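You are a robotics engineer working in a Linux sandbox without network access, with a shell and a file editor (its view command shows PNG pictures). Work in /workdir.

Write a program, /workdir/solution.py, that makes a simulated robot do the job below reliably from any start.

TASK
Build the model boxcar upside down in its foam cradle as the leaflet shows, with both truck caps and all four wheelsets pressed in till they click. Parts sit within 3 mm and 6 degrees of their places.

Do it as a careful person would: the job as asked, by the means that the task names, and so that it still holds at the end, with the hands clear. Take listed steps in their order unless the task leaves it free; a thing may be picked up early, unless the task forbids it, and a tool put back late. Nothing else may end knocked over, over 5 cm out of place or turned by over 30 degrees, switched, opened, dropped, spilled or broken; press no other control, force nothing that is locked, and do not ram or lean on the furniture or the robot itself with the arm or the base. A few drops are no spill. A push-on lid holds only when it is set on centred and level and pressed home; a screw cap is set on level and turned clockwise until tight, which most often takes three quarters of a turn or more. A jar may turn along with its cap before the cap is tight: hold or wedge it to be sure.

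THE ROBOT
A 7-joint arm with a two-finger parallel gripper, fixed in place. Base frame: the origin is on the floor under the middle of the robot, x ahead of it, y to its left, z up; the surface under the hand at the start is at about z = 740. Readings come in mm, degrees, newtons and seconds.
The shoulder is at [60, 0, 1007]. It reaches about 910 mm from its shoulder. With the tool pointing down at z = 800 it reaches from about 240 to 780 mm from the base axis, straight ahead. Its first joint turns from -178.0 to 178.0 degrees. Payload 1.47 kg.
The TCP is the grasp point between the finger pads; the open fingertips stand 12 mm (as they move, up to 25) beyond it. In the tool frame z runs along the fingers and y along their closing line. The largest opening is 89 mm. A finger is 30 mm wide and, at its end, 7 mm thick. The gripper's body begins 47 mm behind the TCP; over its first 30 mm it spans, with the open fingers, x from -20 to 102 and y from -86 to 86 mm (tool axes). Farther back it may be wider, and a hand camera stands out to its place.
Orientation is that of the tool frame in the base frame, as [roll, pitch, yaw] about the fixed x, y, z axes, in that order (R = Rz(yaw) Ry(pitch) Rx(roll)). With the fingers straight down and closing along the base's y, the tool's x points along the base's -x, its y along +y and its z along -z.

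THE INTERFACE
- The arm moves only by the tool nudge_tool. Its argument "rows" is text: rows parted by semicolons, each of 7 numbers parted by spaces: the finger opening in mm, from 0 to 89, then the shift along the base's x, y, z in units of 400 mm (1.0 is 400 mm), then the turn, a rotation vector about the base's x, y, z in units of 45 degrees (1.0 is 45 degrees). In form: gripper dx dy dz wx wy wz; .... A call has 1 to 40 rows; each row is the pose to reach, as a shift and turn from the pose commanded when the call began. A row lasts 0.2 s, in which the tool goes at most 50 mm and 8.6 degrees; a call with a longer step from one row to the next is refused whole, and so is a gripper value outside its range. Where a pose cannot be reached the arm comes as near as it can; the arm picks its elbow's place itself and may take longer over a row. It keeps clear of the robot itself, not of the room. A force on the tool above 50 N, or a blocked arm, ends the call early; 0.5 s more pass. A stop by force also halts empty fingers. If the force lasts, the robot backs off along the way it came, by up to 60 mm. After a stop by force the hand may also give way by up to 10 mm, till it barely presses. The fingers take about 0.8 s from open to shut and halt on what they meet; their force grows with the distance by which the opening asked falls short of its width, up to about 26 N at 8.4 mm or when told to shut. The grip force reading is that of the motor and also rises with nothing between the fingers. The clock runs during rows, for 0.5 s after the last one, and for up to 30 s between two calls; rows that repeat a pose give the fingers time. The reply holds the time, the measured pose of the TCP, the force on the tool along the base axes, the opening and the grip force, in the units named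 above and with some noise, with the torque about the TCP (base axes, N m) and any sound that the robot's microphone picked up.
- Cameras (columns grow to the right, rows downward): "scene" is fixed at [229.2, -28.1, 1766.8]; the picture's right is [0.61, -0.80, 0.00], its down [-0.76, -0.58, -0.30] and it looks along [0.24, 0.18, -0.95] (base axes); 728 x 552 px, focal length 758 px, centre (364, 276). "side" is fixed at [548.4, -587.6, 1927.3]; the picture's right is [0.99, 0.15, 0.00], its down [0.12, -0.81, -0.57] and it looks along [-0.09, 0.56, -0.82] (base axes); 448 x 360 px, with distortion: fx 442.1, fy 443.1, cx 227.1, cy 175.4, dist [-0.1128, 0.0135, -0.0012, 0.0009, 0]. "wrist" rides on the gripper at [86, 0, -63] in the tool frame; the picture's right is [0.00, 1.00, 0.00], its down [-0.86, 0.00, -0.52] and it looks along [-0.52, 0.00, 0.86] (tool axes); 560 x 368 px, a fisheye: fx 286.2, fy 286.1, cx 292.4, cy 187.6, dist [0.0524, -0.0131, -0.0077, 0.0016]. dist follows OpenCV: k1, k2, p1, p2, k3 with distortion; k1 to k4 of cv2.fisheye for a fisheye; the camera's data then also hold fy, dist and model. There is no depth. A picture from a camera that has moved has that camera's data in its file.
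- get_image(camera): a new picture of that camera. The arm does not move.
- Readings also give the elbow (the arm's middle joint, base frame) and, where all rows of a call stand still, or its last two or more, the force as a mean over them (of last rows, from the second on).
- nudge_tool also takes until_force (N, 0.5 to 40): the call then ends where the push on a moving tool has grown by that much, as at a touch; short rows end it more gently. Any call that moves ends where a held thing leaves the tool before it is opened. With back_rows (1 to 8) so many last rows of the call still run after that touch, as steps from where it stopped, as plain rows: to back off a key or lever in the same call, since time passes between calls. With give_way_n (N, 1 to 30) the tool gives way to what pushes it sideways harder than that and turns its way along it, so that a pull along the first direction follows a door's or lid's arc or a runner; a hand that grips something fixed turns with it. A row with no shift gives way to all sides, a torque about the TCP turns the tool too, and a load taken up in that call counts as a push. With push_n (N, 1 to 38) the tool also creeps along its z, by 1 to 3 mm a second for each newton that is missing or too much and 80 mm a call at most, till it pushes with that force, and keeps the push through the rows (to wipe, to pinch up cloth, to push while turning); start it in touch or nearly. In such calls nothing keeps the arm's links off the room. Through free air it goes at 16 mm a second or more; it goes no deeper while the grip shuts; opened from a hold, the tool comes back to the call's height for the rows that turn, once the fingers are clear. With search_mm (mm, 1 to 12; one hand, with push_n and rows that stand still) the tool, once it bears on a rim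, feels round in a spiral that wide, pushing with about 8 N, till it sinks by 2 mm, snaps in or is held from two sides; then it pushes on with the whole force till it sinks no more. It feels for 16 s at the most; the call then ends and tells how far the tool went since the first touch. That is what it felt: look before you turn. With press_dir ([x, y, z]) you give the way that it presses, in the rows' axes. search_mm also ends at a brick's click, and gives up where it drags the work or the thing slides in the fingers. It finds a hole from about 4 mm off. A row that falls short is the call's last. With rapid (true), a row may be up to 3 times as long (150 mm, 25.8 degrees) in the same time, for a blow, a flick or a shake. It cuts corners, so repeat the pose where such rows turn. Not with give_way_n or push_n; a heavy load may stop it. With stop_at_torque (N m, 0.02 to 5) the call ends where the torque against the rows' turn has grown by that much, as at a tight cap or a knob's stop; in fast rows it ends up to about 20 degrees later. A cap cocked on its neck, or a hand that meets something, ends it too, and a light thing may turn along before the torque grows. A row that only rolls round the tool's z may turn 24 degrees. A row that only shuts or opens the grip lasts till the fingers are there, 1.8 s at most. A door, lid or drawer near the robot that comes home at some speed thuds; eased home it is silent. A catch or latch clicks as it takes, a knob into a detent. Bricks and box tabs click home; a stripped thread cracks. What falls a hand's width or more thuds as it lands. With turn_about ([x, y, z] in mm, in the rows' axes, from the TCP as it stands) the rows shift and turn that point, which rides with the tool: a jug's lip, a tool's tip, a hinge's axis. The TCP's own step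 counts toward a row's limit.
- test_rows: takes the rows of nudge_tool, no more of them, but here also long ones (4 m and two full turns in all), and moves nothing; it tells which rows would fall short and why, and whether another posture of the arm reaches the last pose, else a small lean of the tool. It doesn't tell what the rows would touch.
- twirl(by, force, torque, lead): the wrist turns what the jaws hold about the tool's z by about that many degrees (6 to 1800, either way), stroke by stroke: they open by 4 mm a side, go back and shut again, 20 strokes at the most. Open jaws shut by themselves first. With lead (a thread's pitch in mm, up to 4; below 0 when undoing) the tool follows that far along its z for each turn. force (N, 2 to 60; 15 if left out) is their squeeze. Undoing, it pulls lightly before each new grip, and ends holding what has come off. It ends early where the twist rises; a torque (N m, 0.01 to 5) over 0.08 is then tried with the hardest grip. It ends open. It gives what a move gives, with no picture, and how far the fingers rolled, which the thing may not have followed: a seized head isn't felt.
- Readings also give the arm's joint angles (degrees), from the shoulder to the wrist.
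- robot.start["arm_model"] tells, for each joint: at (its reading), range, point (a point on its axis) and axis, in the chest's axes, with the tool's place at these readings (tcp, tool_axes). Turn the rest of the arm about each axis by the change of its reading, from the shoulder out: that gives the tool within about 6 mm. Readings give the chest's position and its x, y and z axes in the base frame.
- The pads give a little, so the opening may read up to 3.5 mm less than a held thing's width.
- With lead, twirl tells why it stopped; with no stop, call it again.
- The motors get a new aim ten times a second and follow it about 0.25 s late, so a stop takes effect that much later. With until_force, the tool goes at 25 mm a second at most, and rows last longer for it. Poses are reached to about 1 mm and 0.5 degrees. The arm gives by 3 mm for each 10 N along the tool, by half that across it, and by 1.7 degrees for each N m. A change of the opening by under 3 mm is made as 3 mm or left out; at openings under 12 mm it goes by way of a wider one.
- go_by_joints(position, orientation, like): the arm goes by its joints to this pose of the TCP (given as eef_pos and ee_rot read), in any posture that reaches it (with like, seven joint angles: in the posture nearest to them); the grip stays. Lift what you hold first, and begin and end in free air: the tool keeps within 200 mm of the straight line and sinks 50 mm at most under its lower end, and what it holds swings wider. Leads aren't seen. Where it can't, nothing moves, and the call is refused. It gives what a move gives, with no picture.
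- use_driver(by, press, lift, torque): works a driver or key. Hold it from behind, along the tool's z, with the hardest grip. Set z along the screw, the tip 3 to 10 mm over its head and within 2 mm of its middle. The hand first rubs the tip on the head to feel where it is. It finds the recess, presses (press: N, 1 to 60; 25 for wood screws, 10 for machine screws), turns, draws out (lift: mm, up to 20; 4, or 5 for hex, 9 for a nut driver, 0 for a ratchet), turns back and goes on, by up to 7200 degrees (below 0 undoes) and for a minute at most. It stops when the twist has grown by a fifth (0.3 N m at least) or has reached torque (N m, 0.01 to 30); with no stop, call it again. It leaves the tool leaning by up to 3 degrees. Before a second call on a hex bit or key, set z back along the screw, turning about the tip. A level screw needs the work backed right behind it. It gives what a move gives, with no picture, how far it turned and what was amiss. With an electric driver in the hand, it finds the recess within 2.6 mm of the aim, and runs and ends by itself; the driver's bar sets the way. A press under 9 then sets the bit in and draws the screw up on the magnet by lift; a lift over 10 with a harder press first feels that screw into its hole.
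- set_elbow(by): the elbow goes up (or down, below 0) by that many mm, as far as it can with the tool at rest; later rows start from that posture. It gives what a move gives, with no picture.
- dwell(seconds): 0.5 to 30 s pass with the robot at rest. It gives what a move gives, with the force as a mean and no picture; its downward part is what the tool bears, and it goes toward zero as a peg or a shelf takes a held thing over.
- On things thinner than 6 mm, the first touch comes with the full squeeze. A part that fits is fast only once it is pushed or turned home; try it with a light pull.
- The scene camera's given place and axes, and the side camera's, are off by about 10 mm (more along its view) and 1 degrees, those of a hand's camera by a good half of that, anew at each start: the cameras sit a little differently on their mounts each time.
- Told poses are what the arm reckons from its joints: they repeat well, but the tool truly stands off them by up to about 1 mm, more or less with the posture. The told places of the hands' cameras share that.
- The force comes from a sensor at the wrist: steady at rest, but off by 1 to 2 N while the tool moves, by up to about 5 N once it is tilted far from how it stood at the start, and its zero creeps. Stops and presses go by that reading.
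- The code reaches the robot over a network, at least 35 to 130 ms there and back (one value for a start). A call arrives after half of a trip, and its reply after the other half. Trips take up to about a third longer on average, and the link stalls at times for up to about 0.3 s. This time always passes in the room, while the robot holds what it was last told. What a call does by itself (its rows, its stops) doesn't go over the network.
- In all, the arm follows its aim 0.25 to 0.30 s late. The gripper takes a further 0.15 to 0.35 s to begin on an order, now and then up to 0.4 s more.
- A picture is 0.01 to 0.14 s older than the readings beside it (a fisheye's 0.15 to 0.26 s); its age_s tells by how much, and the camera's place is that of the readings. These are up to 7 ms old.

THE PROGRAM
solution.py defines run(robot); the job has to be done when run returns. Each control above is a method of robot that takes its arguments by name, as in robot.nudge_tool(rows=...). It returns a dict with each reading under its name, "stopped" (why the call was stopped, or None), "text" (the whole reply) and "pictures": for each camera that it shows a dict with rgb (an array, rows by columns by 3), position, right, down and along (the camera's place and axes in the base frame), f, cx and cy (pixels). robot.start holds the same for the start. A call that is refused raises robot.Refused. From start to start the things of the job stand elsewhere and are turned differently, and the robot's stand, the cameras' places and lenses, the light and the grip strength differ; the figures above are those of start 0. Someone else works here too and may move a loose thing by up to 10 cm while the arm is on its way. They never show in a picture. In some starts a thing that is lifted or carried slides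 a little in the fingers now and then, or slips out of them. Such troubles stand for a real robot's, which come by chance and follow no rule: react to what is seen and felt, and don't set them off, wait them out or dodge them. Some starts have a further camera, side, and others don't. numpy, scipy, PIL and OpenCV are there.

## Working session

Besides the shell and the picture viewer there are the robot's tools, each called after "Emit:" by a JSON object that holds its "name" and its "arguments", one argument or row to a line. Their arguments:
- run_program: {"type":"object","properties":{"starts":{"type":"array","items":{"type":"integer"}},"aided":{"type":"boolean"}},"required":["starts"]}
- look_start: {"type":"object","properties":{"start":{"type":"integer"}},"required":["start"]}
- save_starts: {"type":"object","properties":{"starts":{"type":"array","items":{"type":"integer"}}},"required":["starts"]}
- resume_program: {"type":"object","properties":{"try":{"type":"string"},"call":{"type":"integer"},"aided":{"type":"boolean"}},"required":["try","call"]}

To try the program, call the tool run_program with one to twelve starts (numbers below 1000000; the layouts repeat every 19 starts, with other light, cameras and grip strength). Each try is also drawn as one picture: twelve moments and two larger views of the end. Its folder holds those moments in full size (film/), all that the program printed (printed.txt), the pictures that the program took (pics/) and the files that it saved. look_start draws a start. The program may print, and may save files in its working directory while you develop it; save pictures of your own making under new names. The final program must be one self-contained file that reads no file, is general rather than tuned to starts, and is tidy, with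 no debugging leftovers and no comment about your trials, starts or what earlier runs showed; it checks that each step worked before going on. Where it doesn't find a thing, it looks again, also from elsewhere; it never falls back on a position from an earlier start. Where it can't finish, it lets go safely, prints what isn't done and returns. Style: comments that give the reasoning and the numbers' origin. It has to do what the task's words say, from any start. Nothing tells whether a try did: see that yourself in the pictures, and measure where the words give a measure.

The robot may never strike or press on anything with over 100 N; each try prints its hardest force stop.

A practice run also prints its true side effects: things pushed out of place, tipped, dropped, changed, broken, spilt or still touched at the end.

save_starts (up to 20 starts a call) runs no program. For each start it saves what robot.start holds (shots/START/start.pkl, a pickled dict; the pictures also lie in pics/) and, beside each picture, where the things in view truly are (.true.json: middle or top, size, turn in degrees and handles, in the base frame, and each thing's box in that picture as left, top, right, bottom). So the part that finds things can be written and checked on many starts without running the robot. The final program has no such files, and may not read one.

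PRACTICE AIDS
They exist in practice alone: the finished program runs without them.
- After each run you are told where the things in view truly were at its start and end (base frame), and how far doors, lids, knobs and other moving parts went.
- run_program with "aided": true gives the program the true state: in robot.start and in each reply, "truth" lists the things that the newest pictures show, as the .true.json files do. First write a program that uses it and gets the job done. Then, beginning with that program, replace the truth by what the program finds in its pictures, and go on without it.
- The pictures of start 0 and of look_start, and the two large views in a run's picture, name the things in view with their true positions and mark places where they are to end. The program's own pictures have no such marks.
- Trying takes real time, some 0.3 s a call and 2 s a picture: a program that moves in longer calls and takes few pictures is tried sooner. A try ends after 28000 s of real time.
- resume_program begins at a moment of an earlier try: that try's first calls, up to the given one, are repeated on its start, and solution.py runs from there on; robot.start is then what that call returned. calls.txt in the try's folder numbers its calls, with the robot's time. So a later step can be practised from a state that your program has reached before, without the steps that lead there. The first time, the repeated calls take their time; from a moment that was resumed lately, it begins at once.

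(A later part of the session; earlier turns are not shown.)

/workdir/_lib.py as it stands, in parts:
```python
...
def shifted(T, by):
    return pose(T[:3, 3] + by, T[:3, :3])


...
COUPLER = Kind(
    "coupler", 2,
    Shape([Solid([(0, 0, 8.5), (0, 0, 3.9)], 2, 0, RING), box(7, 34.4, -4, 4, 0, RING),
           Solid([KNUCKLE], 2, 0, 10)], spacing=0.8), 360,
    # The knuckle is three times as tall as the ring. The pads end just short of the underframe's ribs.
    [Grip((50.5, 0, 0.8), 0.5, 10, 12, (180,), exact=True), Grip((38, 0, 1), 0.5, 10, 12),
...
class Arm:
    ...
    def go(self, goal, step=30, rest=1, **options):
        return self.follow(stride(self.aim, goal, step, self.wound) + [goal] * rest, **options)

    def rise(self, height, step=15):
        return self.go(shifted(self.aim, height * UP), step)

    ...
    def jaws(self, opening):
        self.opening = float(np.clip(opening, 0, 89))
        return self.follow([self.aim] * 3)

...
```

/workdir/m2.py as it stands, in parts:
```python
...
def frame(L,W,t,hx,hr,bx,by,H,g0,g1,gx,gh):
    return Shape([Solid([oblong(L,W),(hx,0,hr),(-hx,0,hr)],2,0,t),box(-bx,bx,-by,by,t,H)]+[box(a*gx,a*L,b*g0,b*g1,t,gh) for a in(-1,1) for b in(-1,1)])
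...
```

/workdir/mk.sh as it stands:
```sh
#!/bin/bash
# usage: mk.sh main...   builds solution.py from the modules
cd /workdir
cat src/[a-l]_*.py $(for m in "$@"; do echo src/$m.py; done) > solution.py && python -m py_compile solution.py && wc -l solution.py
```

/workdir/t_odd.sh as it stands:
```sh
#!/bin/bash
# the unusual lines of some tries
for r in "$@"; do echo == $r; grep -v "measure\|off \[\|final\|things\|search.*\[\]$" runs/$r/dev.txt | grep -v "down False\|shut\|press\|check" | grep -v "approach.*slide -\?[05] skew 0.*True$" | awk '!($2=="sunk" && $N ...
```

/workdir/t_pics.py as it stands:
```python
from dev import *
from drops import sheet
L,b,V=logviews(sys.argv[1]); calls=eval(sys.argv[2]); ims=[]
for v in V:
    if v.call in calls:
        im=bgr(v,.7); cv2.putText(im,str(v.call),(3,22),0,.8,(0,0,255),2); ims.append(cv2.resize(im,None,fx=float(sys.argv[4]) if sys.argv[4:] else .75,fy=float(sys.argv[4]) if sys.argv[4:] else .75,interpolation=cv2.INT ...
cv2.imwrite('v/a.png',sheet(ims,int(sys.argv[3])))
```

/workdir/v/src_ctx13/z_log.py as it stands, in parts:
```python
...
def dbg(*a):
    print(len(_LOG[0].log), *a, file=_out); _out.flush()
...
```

Emit:
{"name": "run_program", "arguments": {
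  "starts": [389,390,391,392,393,394,395,396,397,398,399,412]
}}

```text
start 389: the program ran to its end; ended at 1068 s after 548 calls; force stops 0; side effects: none; picture: runs/052_start389/film.png
truly, at the start (base frame, mm): steel weight middle [215.0, 385.0, 744.0], turned 35.0 degrees; underframe middle [351.0, 184.0, 746.0], turned -46.0 degrees; knuckle coupler middle [295.0, 339.0, 745.0], turned 67.0 degrees; truck frame middle [475.0, 50.0, 748.0], turned 149.0 degrees; knuckle coupler middle [247.0, 497.0, 745.0], turned 60.0 degrees; truck frame middle [709.0, 16.0, 748.0], turned -18.0 degrees; truck cap middle [341.0, 598.0, 745.0], turned 36.0 degrees; wheelset middle [601.0, 153.0, 750.0], turned 27.0 degrees; wheelset middle [768.0, 214.0, 750.0], turned -90.0 degrees; truck cap middle [187.0, 580.0, 745.0], turned -123.0 degrees; wheelset middle [455.0, 170.0, 752.0], turned -163.0 degrees; wheelset middle [559.0, -37.0, 750.0], turned 42.0 degrees; boxcar body middle [460.0, 304.0, 785.0], turned -45.0 degrees; wheelset holder middle [518.0, 119.0, 743.0], turned -45.0 degrees; boxcar leaflet middle [554.0, 398.0, 885.0], turned -44.0 degrees
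truly, at the end (base frame, mm): steel weight middle [460.0, 305.0, 808.0], turned 135.0 degrees; underframe middle [461.0, 305.0, 810.0], turned -45.0 degrees; knuckle coupler middle [391.0, 374.0, 813.0], turned 135.0 degrees; truck frame middle [404.0, 361.0, 819.0], turned 136.0 degrees; knuckle coupler middle [530.0, 235.0, 813.0], turned -45.0 degrees; truck frame middle [517.0, 249.0, 819.0], turned 136.0 degrees; truck cap middle [404.0, 361.0, 822.0], turned 23.0 degrees; wheelset middle [391.0, 374.0, 822.0], turned 136.0 degrees; wheelset middle [530.0, 236.0, 822.0], turned -44.0 degrees; truck cap middle [517.0, 248.0, 822.0], turned -168.0 degrees; wheelset middle [504.0, 261.0, 822.0], turned 137.0 degrees; wheelset middle [417.0, 349.0, 822.0], turned 135.0 degrees; boxcar leaflet middle [554.0, 398.0, 885.0], turned -44.0 degrees; boxcar body middle [460.0, 305.0, 785.0], turned -45.0 degrees; wheelset holder middle [517.0, 120.0, 743.0], turned -45.0 degrees
LOST underframe 70
The boxcar is built.
cpu 216 calls 548 pics 86

start 390: the program ran to its end; ended at 1137 s after 599 calls; force stops 0; side effects: none; picture: runs/052_start390/film.png
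truly, at the start (base frame, mm): steel weight middle [317.0, 541.0, 744.0], turned -171.0 degrees; underframe middle [476.0, 372.0, 746.0], turned -45.0 degrees; knuckle coupler middle [453.0, 552.0, 745.0], turned 127.0 degrees; truck frame middle [658.0, 62.0, 748.0], turned 33.0 degrees; knuckle coupler middle [380.0, 360.0, 745.0], turned -46.0 degrees; truck frame middle [772.0, -23.0, 748.0], turned -164.0 degrees; truck cap middle [367.0, 467.0, 745.0], turned 110.0 degrees; wheelset middle [868.0, 158.0, 750.0], turned 114.0 degrees; wheelset middle [752.0, 249.0, 750.0], turned -85.0 degrees; truck cap middle [438.0, 335.0, 745.0], turned -36.0 degrees; wheelset middle [757.0, 163.0, 750.0], turned 175.0 degrees; wheelset middle [599.0, 230.0, 750.0], turned -160.0 degrees; hinge middle [289.0, 835.0, 1101.0], turned -37.0 degrees
truly, at the end (base frame, mm): steel weight middle [601.0, 375.0, 808.0], turned 135.0 degrees; underframe middle [601.0, 375.0, 810.0], turned -45.0 degrees; knuckle coupler middle [671.0, 306.0, 813.0], turned -44.0 degrees; truck frame middle [545.0, 431.0, 819.0], turned 135.0 degrees; knuckle coupler middle [532.0, 445.0, 813.0], turned 135.0 degrees; truck frame middle [658.0, 319.0, 819.0], turned 136.0 degrees; truck cap middle [545.0, 431.0, 822.0], turned 99.0 degrees; wheelset middle [671.0, 306.0, 822.0], turned 136.0 degrees; wheelset middle [645.0, 331.0, 822.0], turned -43.0 degrees; truck cap middle [658.0, 319.0, 822.0], turned -44.0 degrees; wheelset middle [532.0, 444.0, 822.0], turned -44.0 degrees; wheelset middle [557.0, 418.0, 822.0], turned -44.0 degrees; boxcar leaflet middle [701.0, 475.0, 885.0], turned -45.0 degrees; boxcar body middle [601.0, 375.0, 785.0], turned -45.0 degrees; wheelset holder middle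 [700.0, 120.0, 743.0], turned -45.0 degrees
LOST steel weight 50
LOST wheelset 535
The boxcar is built.
cpu 241 calls 599 pics 106

start 391: the program ran to its end; ended at 913 s after 499 calls; force stops 0; side effects: none; picture: runs/052_start391/film.png
truly, at the start (base frame, mm): steel weight middle [415.0, 292.0, 744.0], turned 129.0 degrees; underframe middle [529.0, 123.0, 746.0], turned 160.0 degrees; knuckle coupler middle [432.0, 521.0, 745.0], turned -2.0 degrees; truck frame middle [729.0, 89.0, 748.0], turned -3.0 degrees; knuckle coupler middle [416.0, 437.0, 745.0], turned -151.0 degrees; truck frame middle [843.0, 101.0, 748.0], turned 72.0 degrees; truck cap middle [346.0, 443.0, 745.0], turned 143.0 degrees; wheelset middle [684.0, -72.0, 751.0], turned -12.0 degrees; wheelset middle [904.0, -3.0, 750.0], turned -46.0 degrees; truck cap middle [282.0, 316.0, 745.0], turned -163.0 degrees; wheelset middle [598.0, -25.0, 750.0], turned -6.0 degrees; wheelset middle [779.0, -145.0, 750.0], turned -39.0 degrees; wheelset holder middle [703.0, -14.0, 743.0], turned -42.0 degrees; boxcar body middle [601.0, 233.0, 785.0], turned -45.0 degrees; stone abutment middle [859.0, -152.0, 770.0], turned -45.0 degrees; track signal middle [838.0, -223.0, 781.0], turned -135.0 degrees
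truly, at the end (base frame, mm): underframe middle [601.0, 235.0, 810.0], turned 135.0 degrees; knuckle coupler middle [531.0, 304.0, 813.0], turned 134.0 degrees; truck frame middle [544.0, 290.0, 819.0], turned 135.0 degrees; knuckle coupler middle [671.0, 165.0, 813.0], turned -44.0 degrees; truck frame middle [657.0, 178.0, 819.0], turned 135.0 degrees; truck cap middle [657.0, 178.0, 822.0], turned 101.0 degrees; wheelset middle [531.0, 303.0, 822.0], turned 135.0 degrees; wheelset middle [671.0, 165.0, 822.0], turned 135.0 degrees; truck cap middle [544.0, 291.0, 822.0], turned 171.0 degrees; wheelset middle [557.0, 278.0, 822.0], turned 135.0 degrees; wheelset middle [644.0, 190.0, 822.0], turned -45.0 degrees; boxcar leaflet middle [701.0, 334.0, 885.0], turned -45.0 degrees; boxcar body middle [601.0, 234.0, 785.0], turned -45.0 degrees; wheelset holder middle [703.0, -14.0, 743.0], turned -42.0 degrees
The boxcar is built.
cpu 164 calls 499 pics 79

start 392: the program ran to its end; ended at 1076 s after 595 calls; force stops 0; side effects: none; picture: runs/052_start392/film.png
truly, at the start (base frame, mm): steel weight middle [417.0, 11.0, 744.0], turned -123.0 degrees; underframe middle [353.0, -168.0, 746.0], turned -92.0 degrees; knuckle coupler middle [312.0, -2.0, 745.0], turned -37.0 degrees; truck frame middle [456.0, -396.0, 748.0], turned 81.0 degrees; knuckle coupler middle [259.0, -61.0, 745.0], turned -90.0 degrees; truck frame middle [438.0, -497.0, 748.0], turned 27.0 degrees; truck cap middle [540.0, 67.0, 745.0], turned -95.0 degrees; wheelset middle [339.0, -340.0, 750.0], turned 91.0 degrees; wheelset middle [560.0, -524.0, 750.0], turned -45.0 degrees; truck cap middle [345.0, 145.0, 745.0], turned 165.0 degrees; wheelset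 middle [281.0, -212.0, 750.0], turned -74.0 degrees; wheelset middle [286.0, -595.0, 750.0], turned 102.0 degrees; boxcar leaflet middle [581.0, -210.0, 885.0], turned -90.0 degrees; boxcar body middle [440.0, -210.0, 785.0], turned -90.0 degrees
truly, at the end (base frame, mm): steel weight middle [441.0, -210.0, 808.0], turned -90.0 degrees; underframe middle [441.0, -211.0, 810.0], turned -90.0 degrees; knuckle coupler middle [441.0, -112.0, 813.0], turned 89.0 degrees; truck frame middle [441.0, -290.0, 819.0], turned 90.0 degrees; knuckle coupler middle [441.0, -309.0, 813.0], turned -90.0 degrees; truck frame middle [441.0, -131.0, 819.0], turned 89.0 degrees; truck cap middle [441.0, -131.0, 822.0], turned -140.0 degrees; wheelset middle [441.0, -149.0, 822.0], turned 89.0 degrees; wheelset middle [441.0, -308.0, 822.0], turned 90.0 degrees; truck cap middle [441.0, -291.0, 822.0], turned 158.0 degrees; wheelset middle [441.0, -113.0, 822.0], turned 89.0 degrees; wheelset middle [441.0, -272.0, 822.0], turned 90.0 degrees; boxcar leaflet middle [581.0, -210.0, 885.0], turned -90.0 degrees; boxcar body middle [441.0, -211.0, 785.0], turned -90.0 degrees; wheelset holder middle [330.0, -460.0, 743.0], turned -90.0 degrees
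The boxcar is built.
cpu 222 calls 595 pics 107

start 393: the program ran to its end; ended at 909 s after 483 calls; force stops 0; side effects: none; picture: runs/052_start393/film.png
truly, at the start (base frame, mm): steel weight middle [161.0, 480.0, 744.0], turned 58.0 degrees; underframe middle [301.0, 279.0, 746.0], turned -35.0 degrees; knuckle coupler middle [341.0, 345.0, 745.0], turned 122.0 degrees; truck frame middle [745.0, 206.0, 748.0], turned 105.0 degrees; knuckle coupler middle [82.0, 492.0, 745.0], turned -76.0 degrees; truck frame middle [628.0, 233.0, 748.0], turned 134.0 degrees; truck cap middle [191.0, 389.0, 745.0], turned -39.0 degrees; wheelset middle [455.0, 71.0, 750.0], turned 48.0 degrees; wheelset middle [539.0, 211.0, 750.0], turned -19.0 degrees; truck cap middle [208.0, 703.0, 745.0], turned -19.0 degrees; wheelset middle [596.0, 20.0, 750.0], turned -48.0 degrees; wheelset middle [647.0, 64.0, 750.0], turned -61.0 degrees; wheelset holder middle [488.0, 120.0, 743.0], turned -45.0 degrees; boxcar body middle [389.0, 375.0, 785.0], turned -45.0 degrees; boxcar leaflet middle [489.0, 475.0, 885.0], turned -45.0 degrees; stone abutment middle [647.0, -10.0, 770.0], turned -45.0 degrees
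truly, at the end (base frame, mm): steel weight middle [390.0, 376.0, 808.0], turned 135.0 degrees; underframe middle [389.0, 376.0, 810.0], turned -45.0 degrees; knuckle coupler middle [459.0, 306.0, 813.0], turned -46.0 degrees; truck frame middle [446.0, 319.0, 819.0], turned 136.0 degrees; knuckle coupler middle [320.0, 446.0, 813.0], turned 134.0 degrees; truck frame middle [333.0, 432.0, 819.0], turned -46.0 degrees; truck cap middle [333.0, 432.0, 822.0], turned -55.0 degrees; wheelset middle [345.0, 419.0, 822.0], turned 134.0 degrees; wheelset middle [433.0, 332.0, 822.0], turned -43.0 degrees; truck cap middle [446.0, 319.0, 822.0], turned -63.0 degrees; wheelset middle [320.0, 445.0, 822.0], turned -45.0 degrees; wheelset middle [459.0, 307.0, 822.0], turned -44.0 degrees; boxcar leaflet middle [489.0, 475.0, 885.0], turned -45.0 degrees; boxcar body middle [389.0, 376.0, 785.0], turned -45.0 degrees; wheelset holder middle [488.0, 120.0, 743.0], turned -45.0 degrees
The boxcar is built.
cpu 169 calls 483 pics 79

start 394: the program ran to its end; ended at 945 s after 491 calls; force stops 0; side effects: none; picture: runs/052_start394/film.png
truly, at the start (base frame, mm): steel weight middle [456.0, 463.0, 744.0], turned 71.0 degrees; underframe middle [459.0, 45.0, 746.0], turned -43.0 degrees; knuckle coupler middle [440.0, 323.0, 745.0], turned 61.0 degrees; truck frame middle [698.0, 67.0, 748.0], turned 100.0 degrees; knuckle coupler middle [256.0, 340.0, 745.0], turned 131.0 degrees; truck frame middle [800.0, 7.0, 748.0], turned -21.0 degrees; truck cap middle [328.0, 302.0, 745.0], turned 56.0 degrees; wheelset middle [541.0, 79.0, 750.0], turned -130.0 degrees; wheelset middle [827.0, -79.0, 750.0], turned -158.0 degrees; truck cap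 middle [393.0, 475.0, 745.0], turned 121.0 degrees; wheelset middle [419.0, 203.0, 750.0], turned 47.0 degrees; wheelset middle [695.0, -149.0, 750.0], turned 7.0 degrees; boxcar body middle [566.0, 198.0, 785.0], turned -45.0 degrees; boxcar leaflet middle [666.0, 298.0, 885.0], turned -45.0 degrees
truly, at the end (base frame, mm): steel weight middle [567.0, 198.0, 808.0], turned -45.0 degrees; underframe middle [566.0, 199.0, 810.0], turned -45.0 degrees; knuckle coupler middle [636.0, 129.0, 813.0], turned -44.0 degrees; truck frame middle [510.0, 255.0, 819.0], turned 135.0 degrees; knuckle coupler middle [497.0, 268.0, 813.0], turned 135.0 degrees; truck frame middle [622.0, 142.0, 819.0], turned -45.0 degrees; truck cap middle [623.0, 141.0, 822.0], turned 27.0 degrees; wheelset middle [497.0, 268.0, 822.0], turned -44.0 degrees; wheelset middle [610.0, 154.0, 822.0], turned 135.0 degrees; truck cap middle [510.0, 255.0, 822.0], turned 91.0 degrees; wheelset middle [635.0, 129.0, 822.0], turned 135.0 degrees; wheelset middle [523.0, 242.0, 822.0], turned 135.0 degrees; boxcar leaflet middle [666.0, 298.0, 885.0], turned -45.0 degrees; boxcar body middle [566.0, 198.0, 785.0], turned -45.0 degrees; wheelset holder middle [665.0, -56.0, 743.0], turned -45.0 degrees
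The boxcar is built.
cpu 178 calls 491 pics 79

start 395: the program ran to its end; ended at 917 s after 469 calls; force stops 0; side effects: none; picture: runs/052_start395/film.png
truly, at the start (base frame, mm): steel weight middle [570.0, 407.0, 744.0], turned 17.0 degrees; underframe middle [425.0, 79.0, 746.0], turned -77.0 degrees; knuckle coupler middle [378.0, 410.0, 745.0], turned -1.0 degrees; truck frame middle [651.0, -243.0, 748.0], turned -1.0 degrees; knuckle coupler middle [385.0, 333.0, 745.0], turned 139.0 degrees; truck frame middle [601.0, -155.0, 748.0], turned 155.0 degrees; truck cap middle [459.0, 444.0, 745.0], turned 33.0 degrees; wheelset middle [506.0, -227.0, 750.0], turned 88.0 degrees; wheelset middle [378.0, -111.0, 750.0], turned -163.0 degrees; truck cap middle [401.0, 267.0, 745.0], turned 133.0 degrees; wheelset middle [512.0, -137.0, 750.0], turned 66.0 degrees; wheelset middle [392.0, -241.0, 750.0], turned -147.0 degrees; boxcar body middle [540.0, 90.0, 785.0], turned -90.0 degrees; boxcar leaflet middle [668.0, 120.0, 885.0], turned -90.0 degrees
truly, at the end (base frame, mm): steel weight middle [541.0, 90.0, 808.0], turned -90.0 degrees; underframe middle [541.0, 91.0, 810.0], turned -90.0 degrees; knuckle coupler middle [541.0, 189.0, 813.0], turned 90.0 degrees; truck frame middle [541.0, 170.0, 819.0], turned -91.0 degrees; knuckle coupler middle [541.0, -8.0, 813.0], turned -91.0 degrees; truck frame middle [541.0, 10.0, 819.0], turned 89.0 degrees; truck cap middle [541.0, 10.0, 822.0], turned 40.0 degrees; wheelset middle [542.0, 28.0, 822.0], turned 89.0 degrees; wheelset middle [541.0, -8.0, 822.0], turned -91.0 degrees; truck cap middle [541.0, 170.0, 822.0], turned 118.0 degrees; wheelset middle [541.0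, 188.0, 822.0], turned 89.0 degrees; wheelset middle [540.0, 152.0, 822.0], turned -91.0 degrees; boxcar leaflet middle [668.0, 120.0, 885.0], turned -90.0 degrees; boxcar body middle [541.0, 90.0, 785.0], turned -90.0 degrees; wheelset holder middle [430.0, -160.0, 743.0], turned -90.0 degrees
The boxcar is built.
cpu 161 calls 469 pics 74

start 396: the program ran to its end; ended at 934 s after 494 calls; force stops 0; side effects: none; picture: runs/052_start396/film.png
truly, at the start (base frame, mm): steel weight middle [388.0, 266.0, 744.0], turned -167.0 degrees; underframe middle [480.0, 103.0, 746.0], turned -39.0 degrees; knuckle coupler middle [323.0, 402.0, 745.0], turned 80.0 degrees; truck frame middle [728.0, 29.0, 748.0], turned -66.0 degrees; knuckle coupler middle [358.0, 520.0, 745.0], turned 86.0 degrees; truck frame middle [860.0, 71.0, 748.0], turned -90.0 degrees; truck cap middle [217.0, 336.0, 745.0], turned 172.0 degrees; wheelset middle [619.0, -77.0, 750.0], turned -135.0 degrees; wheelset middle [717.0, -200.0, 750.0], turned -20.0 degrees; truck cap middle [449.0, 220.0, 745.0], turned 151.0 degrees; wheelset middle [790.0, -90.0, 750.0], turned 139.0 degrees; wheelset middle [764.0, -156.0, 750.0], turned -97.0 degrees; boxcar body middle [566.0, 198.0, 785.0], turned -45.0 degrees; boxcar leaflet middle [670.0, 277.0, 885.0], turned -46.0 degrees
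truly, at the end (base frame, mm): steel weight middle [567.0, 199.0, 808.0], turned -45.0 degrees; underframe middle [566.0, 199.0, 810.0], turned -45.0 degrees; knuckle coupler middle [497.0, 268.0, 813.0], turned 135.0 degrees; truck frame middle [510.0, 255.0, 819.0], turned -44.0 degrees; knuckle coupler middle [636.0, 129.0, 813.0], turned -46.0 degrees; truck frame middle [623.0, 142.0, 819.0], turned 136.0 degrees; truck cap middle [510.0, 255.0, 822.0], turned -171.0 degrees; wheelset middle [523.0, 243.0, 822.0], turned -44.0 degrees; wheelset middle [610.0, 155.0, 822.0], turned -44.0 degrees; truck cap middle [623.0, 142.0, 822.0], turned -137.0 degrees; wheelset middle [497.0, 268.0, 822.0], turned 136.0 degrees; wheelset middle [636.0, 130.0, 822.0], turned 136.0 degrees; boxcar leaflet middle [670.0, 277.0, 885.0], turned -46.0 degrees; boxcar body middle [567.0, 199.0, 785.0], turned -45.0 degrees; wheelset holder middle [665.0, -56.0, 743.0], turned -45.0 degrees
The boxcar is built.
cpu 171 calls 494 pics 79

start 397: the program ran to its end; ended at 999 s after 533 calls; force stops 0; side effects: none; picture: runs/052_start397/film.png
truly, at the start (base frame, mm): steel weight middle [311.0, 474.0, 744.0], turned 59.0 degrees; underframe middle [379.0, 181.0, 746.0], turned 133.0 degrees; knuckle coupler middle [266.0, 293.0, 745.0], turned 86.0 degrees; truck frame middle [739.0, 95.0, 748.0], turned -27.0 degrees; knuckle coupler middle [416.0, 39.0, 745.0], turned 143.0 degrees; truck frame middle [657.0, 39.0, 748.0], turned -43.0 degrees; truck cap middle [179.0, 300.0, 745.0], turned -83.0 degrees; wheelset middle [686.0, -160.0, 750.0], turned -2.0 degrees; wheelset middle [603.0, -148.0, 750.0], turned -87.0 degrees; truck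 cap middle [331.0, 138.0, 745.0], turned 15.0 degrees; wheelset middle [831.0, 43.0, 750.0], turned -100.0 degrees; wheelset middle [799.0, -42.0, 750.0], turned -165.0 degrees; boxcar body middle [495.0, 198.0, 785.0], turned -45.0 degrees; wheelset holder middle [594.0, -56.0, 743.0], turned -45.0 degrees; boxcar leaflet middle [578.0, 306.0, 885.0], turned -45.0 degrees; medium stone pier middle [796.0, -131.0, 782.0], turned -45.0 degrees
truly, at the end (base frame, mm): steel weight middle [496.0, 198.0, 808.0], turned 135.0 degrees; underframe middle [496.0, 199.0, 810.0], turned 135.0 degrees; knuckle coupler middle [566.0, 129.0, 813.0], turned -45.0 degrees; truck frame middle [552.0, 142.0, 819.0], turned -45.0 degrees; knuckle coupler middle [426.0, 268.0, 813.0], turned 135.0 degrees; truck frame middle [439.0, 255.0, 819.0], turned 137.0 degrees; truck cap middle [439.0, 255.0, 822.0], turned -120.0 degrees; wheelset middle [426.0, 267.0, 822.0], turned 137.0 degrees; wheelset middle [452.0, 243.0, 822.0], turned -44.0 degrees; truck cap middle [552.0, 142.0, 822.0], turned -1.0 degrees; wheelset middle [565.0, 129.0, 822.0], turned -45.0 degrees; wheelset middle [540.0, 154.0, 822.0], turned 135.0 degrees; boxcar leaflet middle [578.0, 306.0, 885.0], turned -45.0 degrees; boxcar body middle [496.0, 198.0, 785.0], turned -45.0 degrees; wheelset holder middle [594.0, -56.0, 743.0], turned -45.0 degrees
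The boxcar is built.
cpu 214 calls 533 pics 86

start 398: the program ran to its end; ended at 993 s after 534 calls; force stops 0; side effects: none; picture: runs/052_start398/film.png
truly, at the start (base frame, mm): steel weight middle [271.0, 543.0, 744.0], turned 51.0 degrees; underframe middle [353.0, 301.0, 746.0], turned 129.0 degrees; knuckle coupler middle [346.0, 461.0, 745.0], turned -19.0 degrees; truck frame middle [652.0, 144.0, 748.0], turned 113.0 degrees; knuckle coupler middle [330.0, 412.0, 745.0], turned -51.0 degrees; truck frame middle [806.0, 112.0, 748.0], turned 177.0 degrees; truck cap middle [269.0, 421.0, 745.0], turned 79.0 degrees; wheelset middle [719.0, 188.0, 750.0], turned -8.0 degrees; wheelset middle [540.0, 181.0, 751.0], turned 103.0 degrees; truck cap middle [395.0, 499.0, 745.0], turned 63.0 degrees; wheelset middle [596.0, 217.0, 750.0], turned 176.0 degrees; wheelset middle [473.0, 169.0, 750.0], turned -151.0 degrees; boxcar body middle [495.0, 340.0, 785.0], turned -45.0 degrees; boxcar leaflet middle [589.0, 438.0, 885.0], turned -45.0 degrees; wheelset holder middle [594.0, 85.0, 743.0], turned -45.0 degrees
truly, at the end (base frame, mm): steel weight middle [496.0, 340.0, 808.0], turned 135.0 degrees; underframe middle [496.0, 340.0, 810.0], turned 135.0 degrees; knuckle coupler middle [426.0, 410.0, 813.0], turned 135.0 degrees; truck frame middle [439.0, 396.0, 819.0], turned 134.0 degrees; knuckle coupler middle [566.0, 270.0, 813.0], turned -45.0 degrees; truck frame middle [552.0, 283.0, 819.0], turned 137.0 degrees; truck cap middle [439.0, 397.0, 822.0], turned 56.0 degrees; wheelset middle [539.0, 296.0, 822.0], turned -43.0 degrees; wheelset middle [427.0, 409.0, 822.0], turned -46.0 degrees; truck cap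 middle [552.0, 283.0, 822.0], turned -73.0 degrees; wheelset middle [565.0, 271.0, 822.0], turned 137.0 degrees; wheelset middle [451.0, 383.0, 822.0], turned -47.0 degrees; boxcar leaflet middle [589.0, 438.0, 885.0], turned -45.0 degrees; boxcar body middle [496.0, 340.0, 785.0], turned -45.0 degrees; wheelset holder middle [594.0, 85.0, 743.0], turned -45.0 degrees
The boxcar is built.
cpu 184 calls 534 pics 87

start 399: the program ran to its end; ended at 974 s after 522 calls; force stops 0; side effects: none; picture: runs/052_start399/film.png
truly, at the start (base frame, mm): steel weight middle [290.0, 265.0, 744.0], turned 55.0 degrees; underframe middle [389.0, 155.0, 746.0], turned -44.0 degrees; knuckle coupler middle [296.0, 353.0, 745.0], turned 63.0 degrees; truck frame middle [711.0, 74.0, 748.0], turned -12.0 degrees; knuckle coupler middle [243.0, 385.0, 745.0], turned 44.0 degrees; truck frame middle [472.0, -42.0, 748.0], turned -61.0 degrees; truck cap middle [416.0, 206.0, 745.0], turned 50.0 degrees; wheelset middle [803.0, 37.0, 750.0], turned 28.0 degrees; wheelset middle [610.0, 55.0, 750.0], turned -15.0 degrees; truck cap middle [347.0, 441.0, 745.0], turned -160.0 degrees; wheelset middle [677.0, -58.0, 750.0], turned 41.0 degrees; wheelset middle [566.0, -132.0, 750.0], turned -158.0 degrees; boxcar body middle [495.0, 198.0, 785.0], turned -45.0 degrees; boxcar leaflet middle [569.0, 304.0, 885.0], turned -44.0 degrees; wheelset holder middle [594.0, -56.0, 743.0], turned -45.0 degrees
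truly, at the end (base frame, mm): steel weight middle [496.0, 199.0, 808.0], turned 135.0 degrees; underframe middle [496.0, 199.0, 810.0], turned -45.0 degrees; knuckle coupler middle [566.0, 128.0, 813.0], turned -44.0 degrees; truck frame middle [552.0, 142.0, 819.0], turned -45.0 degrees; knuckle coupler middle [426.0, 268.0, 813.0], turned 135.0 degrees; truck frame middle [440.0, 255.0, 819.0], turned -43.0 degrees; truck cap middle [439.0, 255.0, 822.0], turned -39.0 degrees; wheelset middle [539.0, 154.0, 822.0], turned -45.0 degrees; wheelset middle [426.0, 267.0, 822.0], turned 137.0 degrees; truck cap middle [552.0, 142.0, 823.0], turned -146.0 degrees; wheelset middle [565.0, 129.0, 822.0], turned 135.0 degrees; wheelset middle [453.0, 242.0, 822.0], turned -44.0 degrees; boxcar leaflet middle [569.0, 304.0, 885.0], turned -44.0 degrees; boxcar body middle [496.0, 198.0, 785.0], turned -45.0 degrees; wheelset holder middle [594.0, -56.0, 743.0], turned -45.0 degrees
The boxcar is built.
cpu 174 calls 522 pics 89

start 412: the program ran to its end; ended at 962 s after 516 calls; force stops 0; side effects: none; picture: runs/052_start412/film.png
truly, at the start (base frame, mm): steel weight middle [161.0, 480.0, 744.0], turned 58.0 degrees; underframe middle [301.0, 279.0, 746.0], turned -35.0 degrees; knuckle coupler middle [341.0, 345.0, 745.0], turned 122.0 degrees; truck frame middle [745.0, 206.0, 748.0], turned 105.0 degrees; knuckle coupler middle [82.0, 492.0, 745.0], turned -76.0 degrees; truck frame middle [628.0, 233.0, 748.0], turned 134.0 degrees; truck cap middle [191.0, 389.0, 745.0], turned -39.0 degrees; wheelset middle [455.0, 71.0, 750.0], turned 48.0 degrees; wheelset middle [539.0, 211.0, 750.0], turned -19.0 degrees; truck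 cap middle [208.0, 703.0, 745.0], turned -19.0 degrees; wheelset middle [596.0, 20.0, 750.0], turned -48.0 degrees; wheelset middle [647.0, 64.0, 750.0], turned -61.0 degrees; boxcar body middle [389.0, 375.0, 785.0], turned -45.0 degrees; boxcar leaflet middle [489.0, 475.0, 885.0], turned -45.0 degrees; wheelset holder middle [488.0, 120.0, 743.0], turned -45.0 degrees
truly, at the end (base frame, mm): steel weight middle [390.0, 375.0, 808.0], turned 135.0 degrees; underframe middle [389.0, 375.0, 810.0], turned -45.0 degrees; knuckle coupler middle [458.0, 305.0, 813.0], turned -47.0 degrees; truck frame middle [445.0, 319.0, 819.0], turned -44.0 degrees; knuckle coupler middle [320.0, 445.0, 813.0], turned 134.0 degrees; truck frame middle [333.0, 432.0, 819.0], turned -46.0 degrees; truck cap middle [333.0, 432.0, 822.0], turned -49.0 degrees; wheelset middle [345.0, 419.0, 822.0], turned 134.0 degrees; wheelset middle [432.0, 331.0, 822.0], turned -43.0 degrees; truck cap middle [445.0, 318.0, 822.0], turned -64.0 degrees; wheelset middle [320.0, 444.0, 822.0], turned -46.0 degrees; wheelset middle [458.0, 306.0, 822.0], turned 136.0 degrees; boxcar leaflet middle [489.0, 475.0, 885.0], turned -45.0 degrees; boxcar body middle [389.0, 375.0, 785.0], turned -45.0 degrees; wheelset holder middle [488.0, 120.0, 743.0], turned -45.0 degrees
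LOST truck frame 188
LOST wheelset 366
LOST wheelset 419
The boxcar is built.
cpu 185 calls 516 pics 82
```

```bash
cd /workdir && grep -E "check (steel|underf)" runs/052_start391/dev.txt | cut -c1-170; for r in runs/052_*; do echo "$r: $(grep -cE 'no fitting' $r/dev.txt) nofit, $(grep -c 'bed down' $r/dev.txt) bed, $(grep -c 'give up' $r/dev.txt) giveup, $(grep -c LOST $r/dev.txt) lost, $(grep -c ' drag ' $r/dev.txt) drag; couplers: $(grep 'sunk coupler' $r/dev.txt | awk '{printf "%s ",$NF}') caps: $(grep 'press truck cap' $r/dev.txt | awk '{printf "%s/%s/%s ",$9,$10,$NF}')"; done; N=30 ./t_odd.sh 052_start389 052_start392; c=$(grep -E "check (steel|underf)" runs/052_start391/dev.txt | cut -d' ' -f1 | tr '\n' ','); python t_pics.py runs/052_start391 "[$c]" 2 0.9
```

```text
65 check steel weight slack [-0.41 -0.12 -0.11 -0.01] body 0.94 truck [] [-0.3   0.42 -0.05 -0.05 -0.26  0.01] 0.96
91 check underframe slack [-0.36 -0.32 -0.09 -0.03] body 0.97 truck [] [-0.06  0.22 -0.28  0.27  0.26  0.06] 0.91
runs/052_start389: 0 nofit, 0 bed, 0 giveup, 1 lost, 0 drag; couplers: 1.05 1.18  caps: 2.0/11.0/0.7 1.9/11.0/0.6 
runs/052_start390: 0 nofit, 0 bed, 0 giveup, 2 lost, 0 drag; couplers: 4.09 0.77  caps: 1.8/11.0/0.3 1.8/11.0/0.4 
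runs/052_start391: 0 nofit, 0 bed, 0 giveup, 0 lost, 0 drag; couplers: 0.76 0.74  caps: 1.9/11.0/0.6 1.6/11.0/0.3 
runs/052_start392: 0 nofit, 0 bed, 0 giveup, 0 lost, 0 drag; couplers: 15.58 15.84 14.66 16.06 15.78 1.14 1.4  caps: 1.9/8.0/0.6 1.7/9.5/0.6 
runs/052_start393: 0 nofit, 0 bed, 0 giveup, 0 lost, 0 drag; couplers: 0.83 1.03  caps: 1.7/9.5/0.8 1.9/9.5/0.6 
runs/052_start394: 0 nofit, 0 bed, 0 giveup, 0 lost, 0 drag; couplers: 1.97 1.99  caps: 2.0/11.0/0.6 2.0/11.0/0.5 
runs/052_start395: 0 nofit, 0 bed, 0 giveup, 0 lost, 0 drag; couplers: 0.92 14.93 1.72  caps: 2.3/9.5/0.9 2.3/9.5/0.8 
runs/052_start396: 0 nofit, 0 bed, 0 giveup, 0 lost, 0 drag; couplers: 0.53 0.94  caps: 2.1/9.5/0.6 1.9/11.0/0.6 
runs/052_start397: 0 nofit, 0 bed, 0 giveup, 0 lost, 0 drag; couplers: 1.01 15.28 2.4  caps: 1.8/11.0/0.5 1.7/9.5/0.5 
runs/052_start398: 0 nofit, 0 bed, 1 giveup, 0 lost, 0 drag; couplers: 1.11 15.93 4.79 0.94  caps: 2.0/11.0/0.7 1.6/11.0/0.3 
runs/052_start399: 0 nofit, 0 bed, 0 giveup, 0 lost, 0 drag; couplers: 15.52 14.97 1.35 15.05 1.2  caps: 1.7/11.0/0.4 1.9/5.0/1.7 
runs/052_start412: 0 nofit, 0 bed, 0 giveup, 3 lost, 0 drag; couplers: 0.62 1.4  caps: 1.9/11.0/0.6 2.1/9.5/0.7 
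== 052_start389
70 LOST underframe [ 3.92 -118.69 71.76]
74 search underframe [ 2.61 -119.19] [0.81]
84 examine underframe [ 9. -162. 7.] -> [ 8. -161. 6.] flat 0 [0.3, 0.28] 0.63
95 examine underframe [ 8. -161. 6.] -> [ 8. -162. 7.] flat 0 [0.35, 0.39] 0.74
131 set down [-165.22 -77.22 26.12] lean 0 -> 0 True 0.1 12.1
176 set down [-295.11 19.62 26.12] lean 0 -> 0 True 2.4 12.1
294 down True -0.39
300 set down [-324.92 2.27 28.23] lean 12 -> 0 True 0.8 14.0
436 down True 0.95
442 set down [ 74.35 -157.54 38.55] lean 0 -> 0 True -0.3 4.0
486 approach wheelset w4 turn 180 tilt -24 slide -9 skew 0 agree 0.74 True
494 set down [258.89 18.48 42.51] lean 24 -> 0 True 0.2 4.0
== 052_start392
68 approach underframe w30 turn 180 tilt 24 slide 5 skew -30 agree 0.87 True
76 set down [-267.65 -32.48 33.12] lean 24 -> 0 True 6.3 31.1
85 search underframe [-301.08 -28.29] [0.72]
108 sunk underframe 18.35
121 sunk underframe 19.13
122 search -0.77
135 down True -0.74
146 sunk coupler at the left end 15.58
153 sunk coupler at the left end 15.84
167 sunk coupler at the left end 14.66
177 sunk coupler at the left end 16.06
181 set down [-195.86 -26.5 25.92] lean 0 -> 0 True 0.7 12.1
194 examine coupler [-180. 1. 5.] -> [-180. 2. 6.] flat 0 [0.64, 0.62] 0.83
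210 sunk coupler at the left end 15.78
240 examine coupler [-148. -181. 5.] -> [-149. -181. 6.] flat 0 [0.57, 0.53] 0.77
252 set down [ 24.47 -89.05 28.19] lean 12 -> 0 True 0.6 12.1
542 set down [281.79 19.18 41.13] lean 12 -> 0 True 0.6 4.0
548 approach wheelset w37.4 turn 0 tilt 0 slide 0 skew 0 agree 0.26 False
```

View /workdir/v/a.png

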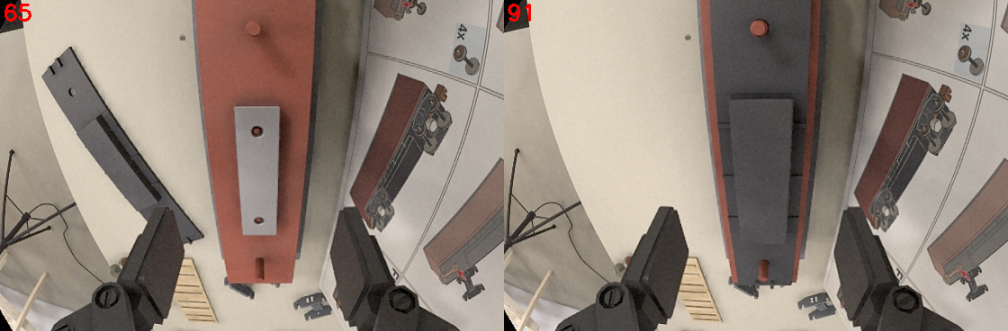

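```bash
cd /workdir && python strip.py v/final_new.py && diff v/final_042.py v/final_new.py; awk 'length>120' v/final_new.py | wc -l; python -m pyflakes v/final_new.py 2>/dev/null | head; wc -l v/final_new.py
```

```text
2536 lines; leftovers []
long []
unused local _obstacles in suits
unused local _tool in suits
938,939c938,939
<     def fixed_blocks(self):
<         room = np.vstack([[TABLE_TOP], CRADLE, SURROUNDINGS, FURNITURE])
---
>     def fixed_blocks(self, posts=True):
>         room = np.vstack([[TABLE_TOP], CRADLE if posts else CRADLE[:2], SURROUNDINGS, FURNITURE])
1354c1354,1358
<     sighting.hunt([flat(x, 0, -z) for x in np.arange(-reach, reach + 0.1, 0.5) for z in sags], 4)
---
>     moves = [flat(x, 0, -z) for x in np.arange(-reach, reach + 0.1, 0.5) for z in sags]
>     if kind is COUPLER:  # it is held by its knuckle, 41 mm from the ring, which may have swung down
>         moves += [flat(41, 0, 3) @ pose(turn=spin("y", -swing)) @ flat(x - 41, 0, -z - 3)
>                   for swing in range(12, 50, 3) for x in range(-5, 6) for z in (0, 2, 4)]
>     sighting.hunt(moves, 4)
1603,1606c1607,1609
< def drags(thing, bench):
<     """Ways to pull a part to open ground with the shut fingertips on its top: (tool, shift), the best first."""
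<     kind, obstacles = thing.kind, bench.blocks(without=[thing])
<     beside, pulls = obstacles[1:], []  # all but the table
---
> def pulls(thing, bench):
>     """The directions in which a part can slide to open ground, the best first."""
>     beside, options = bench.blocks(without=[thing])[1:], []  # all but the table
1610c1613
<         way = [Thing(kind, shifted(thing.T, t * shift)) for t in np.linspace(0.1, 1, 10)]
---
>         way = [Thing(thing.kind, shifted(thing.T, t * shift)) for t in np.linspace(0.1, 1, 10)]
1614,1616c1617,1630
<             pulls.append((clearance(way[-1].blocks(), beside, 70) - 0.3 * length - max(0, reach - 620), shift))
<     tops = [middle + t * max(halves[:2], key=norm) + halves[2] for middle, *halves in blocks_of(kind.shape)
<             for t in ((0,) if kind is WHEELSET else (0, -0.7, 0.7)) if (middle + halves[2])[2] > kind.high[2] - 0.1]
---
>             options.append((clearance(way[-1].blocks(), beside, 70) - 0.3 * length - max(0, reach - 620), heading))
>     return [spin("z", heading)[:, 0] for heading in dict.fromkeys(h for _, h in sorted(options, reverse=True))]
> 
> 
> def drags(thing, bench):
>     """Strokes that pull a part along with the shut fingertips on its top: (tool, shift), the best first.
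> 
>     The fingertips creep over the part by a third of their way, and would flip it as they slid off its
>     edge. So a stroke is short, and shorter still with leaning fingers, which bear on an edge.
>     """
>     kind, obstacles, ways = thing.kind, bench.blocks(without=[thing]), pulls(thing, bench)
>     # On a low face the part is least likely to tip; one that is under 4 mm wide gives no hold.
>     tops = sorted((middle + t * max(halves[:2], key=norm) + halves[2] for middle, *halves in blocks_of(kind.shape)
>                    for t in (0, -0.6, 0.6) if norm(halves[:2]).min() >= 2), key=lambda top: top[2])
1618a1633,1637
> 
>     def free(tool):
>         own = thing.askew or clearance(placed(shifted(tool, 2 * UP), finger_blocks(0)), thing.blocks()) > 0
>         return own and bench.balked(tool) < 3 and room_for(tool, 0, obstacles) > 1.5
> 
1620,1622c1639,1642
<     for holds, rolls in ((((0, 0), (12, 14), (-12, -14)), (0,)),
<                          (((0, 12), (0, -12), (24, 14), (-24, -14), (34, 14), (48, 14)), (0,)),
<                          (((0, 0), (12, 14), (-12, -14), (24, 14), (-24, -14), (40, 14)), (12, -12, 24, -24))):
---
>     for stroke, holds, rolls in (
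>             (24, ((0, 0),), (0,)),
>             (15, ((0, 10), (0, -10), (12, 14), (-12, -14), (24, 14), (-24, -14), (34, 14), (48, 14)), (0,)),
>             (15, ((0, 0), (12, 14), (-12, -14), (24, 14), (-24, -14), (40, 14)), (12, -12, 24, -24))):
1625,1627c1645,1647
<                  for roll, (tilt, slide), top, heading in itertools.product(rolls, holds, tops, range(0, 360, 20)))
<         tools = [tool for tool in tools if pulls and not bench.balked(tool) and room_for(tool, 0, obstacles) > 2][:40]
<         for _, shift in sorted(pulls, key=lambda pull: -pull[0]):
---
>                  for top, roll, (tilt, slide), heading in itertools.product(tops, rolls, holds, range(0, 360, 20)))
>         tools = list(itertools.islice(filter(free, tools), 40 if ways else 0))
>         for way in ways:
1629,1630c1649,1650
<                 if least((room_for(shifted(tool, t * shift), 0, obstacles) for t in (1, 0.5)), 2):
<                     yield tool, shift
---
>                 if room_for(shifted(tool, stroke * way), 0, obstacles) > 1.5:
>                     yield tool, stroke * way
1658c1678,1681
<         usual, near = np.median(plan.tints[front == k], axis=0), grown(front == k, 2)
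---
>         tints, near = plan.tints[front == k], grown(front == k, 2)
>         if k and layers[k - 1][0] is PAINTED:  # a fallen underframe may cover most of the red
>             tints = tints[tints[:, 1] >= np.percentile(tints[:, 1], 95) - 0.4]
>         usual = np.median(tints, axis=0)
1793,1794c1816,1818
<         # A part has to rest on something, and can't be within anything. The blocks are right to some 5 mm.
<         afloat, within = clearance(thing.blocks(), bench.blocks()), -clearance(thing.blocks(), bench.fixed_blocks())
---
>         # A part has to rest on something, and only a post can be within it. The blocks are right to some 5 mm.
>         afloat = clearance(thing.blocks(), bench.blocks())
>         within = -clearance(thing.blocks(), bench.fixed_blocks(posts=False))
2037c2061
<         """Pulls a part that the jaws can't get round out to open ground."""
---
>         """Pulls a part that the jaws can't get round a little towards open ground."""
2046,2047c2070,2071
<                     # By the arm's give, 1.5 mm further down it bears with about 5 N.
<                     arm.go(shifted(arm.aim, -1.5 * UP))
---
>                     # By the give of arm and pads, 2 mm further down it bears with about 4 N.
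>                     arm.go(shifted(arm.aim, -2 * UP))
2049,2050c2073,2074
<                 self.moved(thing, shifted(thing.T, (arm.tool - tool)[:3, 3] * [1, 1, 0]))
<                 self.bench.balks.append(tool)  # if the part is still there, it will be held in another way
---
>                 self.moved(thing, shifted(thing.T, (arm.tool - tool)[:3, 3] * [0.7, 0.7, 0]))
>                 self.bench.balks.append(tool)  # if the part stays there, it will come to be held in another way
2224a2249
>         self.cocked = False  # whether the body was last seen out of its place in the cradle
2249a2275
>                 self.bed_down()
2263a2290
>         self.bed_down()
2286a2314,2315
>         if without and without.kind is TRUCK:
>             extra[0].swivel(90)
2298a2328,2329
>         # In its place the body agrees by 0.6 and more, unless an underframe in the hand hides it.
>         self.cocked = body.agreement() < 0.45 and not (holding and extra[0].shape is UNDERFRAME.shape)
2305,2307c2336,2341
<         """Fits the held part and the model in one picture: the tool's pose as the model sees it."""
<         view = self.arm.look()
<         held = fit_in_hand(view, seat.kind, self.picker.grasp.in_hand, otherwise)
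---
>         """Fits the held part and the model in one picture. Returns the tool's pose as the model sees it.
> 
>         There is none if the coupler has swung in the jaws, or the truck or the body has to be set right first.
>         """
>         view, planned = self.arm.look(), self.picker.grasp.in_hand
>         held = fit_in_hand(view, seat.kind, planned, otherwise)
2308a2343,2345
>         swung = seat.kind is COUPLER and (lean_of(inv(planned) @ held.guess.T) > 10 or held.agreement() < 0.55)
>         if swung or self.cocked or seat.truck and abs(seat.truck.swivel(self.bench)) > 15:
>             return None
2328c2365,2366
<             if not self.picker.holds():
---
>             seen = self.measure(seat, otherwise) if self.picker.holds() else None
>             if seen is None:
2330,2332d2367
<             seen = self.measure(seat, otherwise)
<             if seat.truck and abs(seat.truck.swivel(self.bench)) > 15:
<                 return None  # the truck has to be turned back first
2350c2385,2386
<         arrived = pilot.travel(shifted(self.tool_at(seat), (seat.lead + 15) * UP))
---
>         # A coupler's ring may also have swung down, and would then push against the side of the post.
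>         arrived = pilot.travel(shifted(self.tool_at(seat), (seat.lead + (40 if seat.kind is COUPLER else 15)) * UP))
2393,2394d2428
<         if kind is TRUCK:
<             part.swivel(90)
2396c2430
<         seen = part.agreement() > 0.5 and seat.takes(part.guess.T, self.bench)
---
>         seen = part.agreement() > 0.5 and seat.takes(part.guess.T, self.bench) and not self.cocked
2400a2435,2442
> 
>     def bed_down(self):
>         """A push from the side can leave the body cocked in its cradle. A press on its middle rights it."""
>         if self.cocked and self.pilot.travel(self.over(self.bench.body, 1, 25 + tip_length(0)), 0):
>             if self.arm.feel(-28 * UP, TOUCH):
>                 self.arm.push(8)
>             self.arm.ease_off(32)
>             self.cocked = False
0
2536 v/final_new.py
```

```bash
cd /workdir && cat src/y8.py; cat src/y10.py; grep -h "LOST" runs/0{3[6-9],4[0-8],5[12]}*/dev.txt | awk '{print $3}' | sort | uniq -c;  grep -H "LOST \(under\|steel\)" runs/0{3[6-9],4[0-8],5[12]}*/dev.txt | cut -c6-90
```

```text
# dev: injects slips while carrying, and upsets parts on purpose
def HOOK(b):
    arm, pilot, picker = b.arm, b.pilot, b.picker
    rng = np.random.default_rng(int(abs(arm.robot.start['eef_pos'][0]) * 10))
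    follow, take, done = arm.follow, picker.take, []
    def slipping(rows, **kw):
        if pilot.held and not kw and len(rows) > 6 and norm((rows[-1] - arm.aim)[:3, 3]) > 40 and picker.grasp.fits and arm.opening == 0 and done.count(pilot.held.kind) < 1 + (pilot.held.kind is WHEELSET) and rng.random() < 0.3:
            done.append(pilot.held.kind)
            i = int(rng.uniform(0.15, 1) * len(rows))
            if i > 4: follow(rows[:i - 4])
            some = rows[max(0, i - 4):i + 3]
            text = arm.rows(some[:-4]) if len(some) > 4 else ''
            arm.opening = min(89, arm.width + 14)
            text = '; '.join(x for x in (text, arm.rows(some[-4:] + [some[-1]] * 2)) if x)
            arm.note(arm.robot.nudge_tool(rows=text)); arm.aim = arm.tool; arm.rise(25); arm.jaws(0)
            return False
        return follow(rows, **kw)
    upset = [(CAP, 90), (COUPLER, 180), (TRUCK, 180), (CAP, 180), (COUPLER, 90), (TRUCK, 90), (WEIGHT, 90)]
    kind, lean = upset[rng.integers(len(upset))]; todo = [1]
    def upsetting(thing, grasps):
        if thing.kind is kind and todo and take(thing, grasps):
            todo.clear(); print('UPSET', kind.name, lean)
            tool, _ = next(picker.spots()); pilot.travel(shifted(tool, 60 * UP))
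            h = yaw_of(pose(turn=np.c_[cross(UP, Posture(tool).outward), -Posture(tool).outward, UP]))
            for turn, tilt in itertools.product((0, 180, 30, 210, -30, 150), (75, 68) if lean == 180 else (62,)):
                if pilot.travel(pose(tool[:3, 3] * [1, 1, 0] + (b.bench.level + (95 if lean == 180 else 45)) * UP, downward(h + turn) @ spin('y', tilt))): break
            arm.jaws(arm.width + 14); arm.go(arm.aim @ flat(z=-30)); arm.jaws(0); picker.holds()
            return False
        return False if thing.kind is kind and todo else take(thing, grasps)
    arm.follow, picker.take = slipping, upsetting
# dev: drops wheelsets and caps over the model
def HOOK(b):
    arm, pilot, picker = b.arm, b.pilot, b.picker
    rng = np.random.default_rng(int(abs(arm.robot.start['eef_pos'][0]) * 10))
    line_up, done = b.line_up, []
    def dropping(seat, *a):
        if seat.kind is WHEELSET and seat not in done and len(done) < 3:
            done.append(seat)
            if rng.random() < 0.8:
                arm.go(shifted(arm.aim, b.bench.frame[:3, :3] @ (rng.uniform(-14, 14), rng.uniform(-12, 12), rng.uniform(0, 8))), 10)
                arm.jaws(arm.width + 14); arm.rise(25); arm.jaws(0)
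        return line_up(seat, *a)
    b.line_up = dropping
      8 coupler
      2 steel
      5 truck
      3 underframe
     27 wheelset
041_start354/dev.txt:77 LOST underframe [-267.29  -32.95   43.16]
048_start370/dev.txt:75 LOST underframe [ -0.32   0.85 117.46]
051_start381/dev.txt:64 LOST steel weight [-209.98  -37.4    71.96]
052_start389/dev.txt:70 LOST underframe [   3.92 -118.69   71.76]
052_start390/dev.txt:50 LOST steel weight [-83.36 -83.13  72.16]
```

```bash
cd /workdir && cat > src/y15.py <<'E'
# dev: drops the first parts over the model
def HOOK(b):
    arm, pilot, picker = b.arm, b.pilot, b.picker
    rng = np.random.default_rng(int(abs(arm.robot.start['eef_pos'][0]) * 10))
    del b.seats[6:]
    line_up, todo = b.line_up, [b.seats[0], b.seats[1], b.seats[2 + rng.integers(2)], b.seats[4 + rng.integers(2)]]
    def dropping(seat, *a):
        if seat in todo:
            todo.remove(seat); w = rng.choice([3, 8, 22]); d = (rng.uniform(-w, w), rng.uniform(-w, w), rng.uniform(-10, 0) - 25 * (seat.kind is COUPLER))
            arm.go(shifted(arm.aim, b.bench.frame[:3, :3] @ d), 10); dbg('DROP', seat, np.round(d))
            arm.jaws(arm.width + 14); arm.rise(25); arm.jaws(0)
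        return line_up(seat, *a)
    b.line_up = dropping
E
./mk.sh y0 z_log y15
```

```text
2615 solution.py
```

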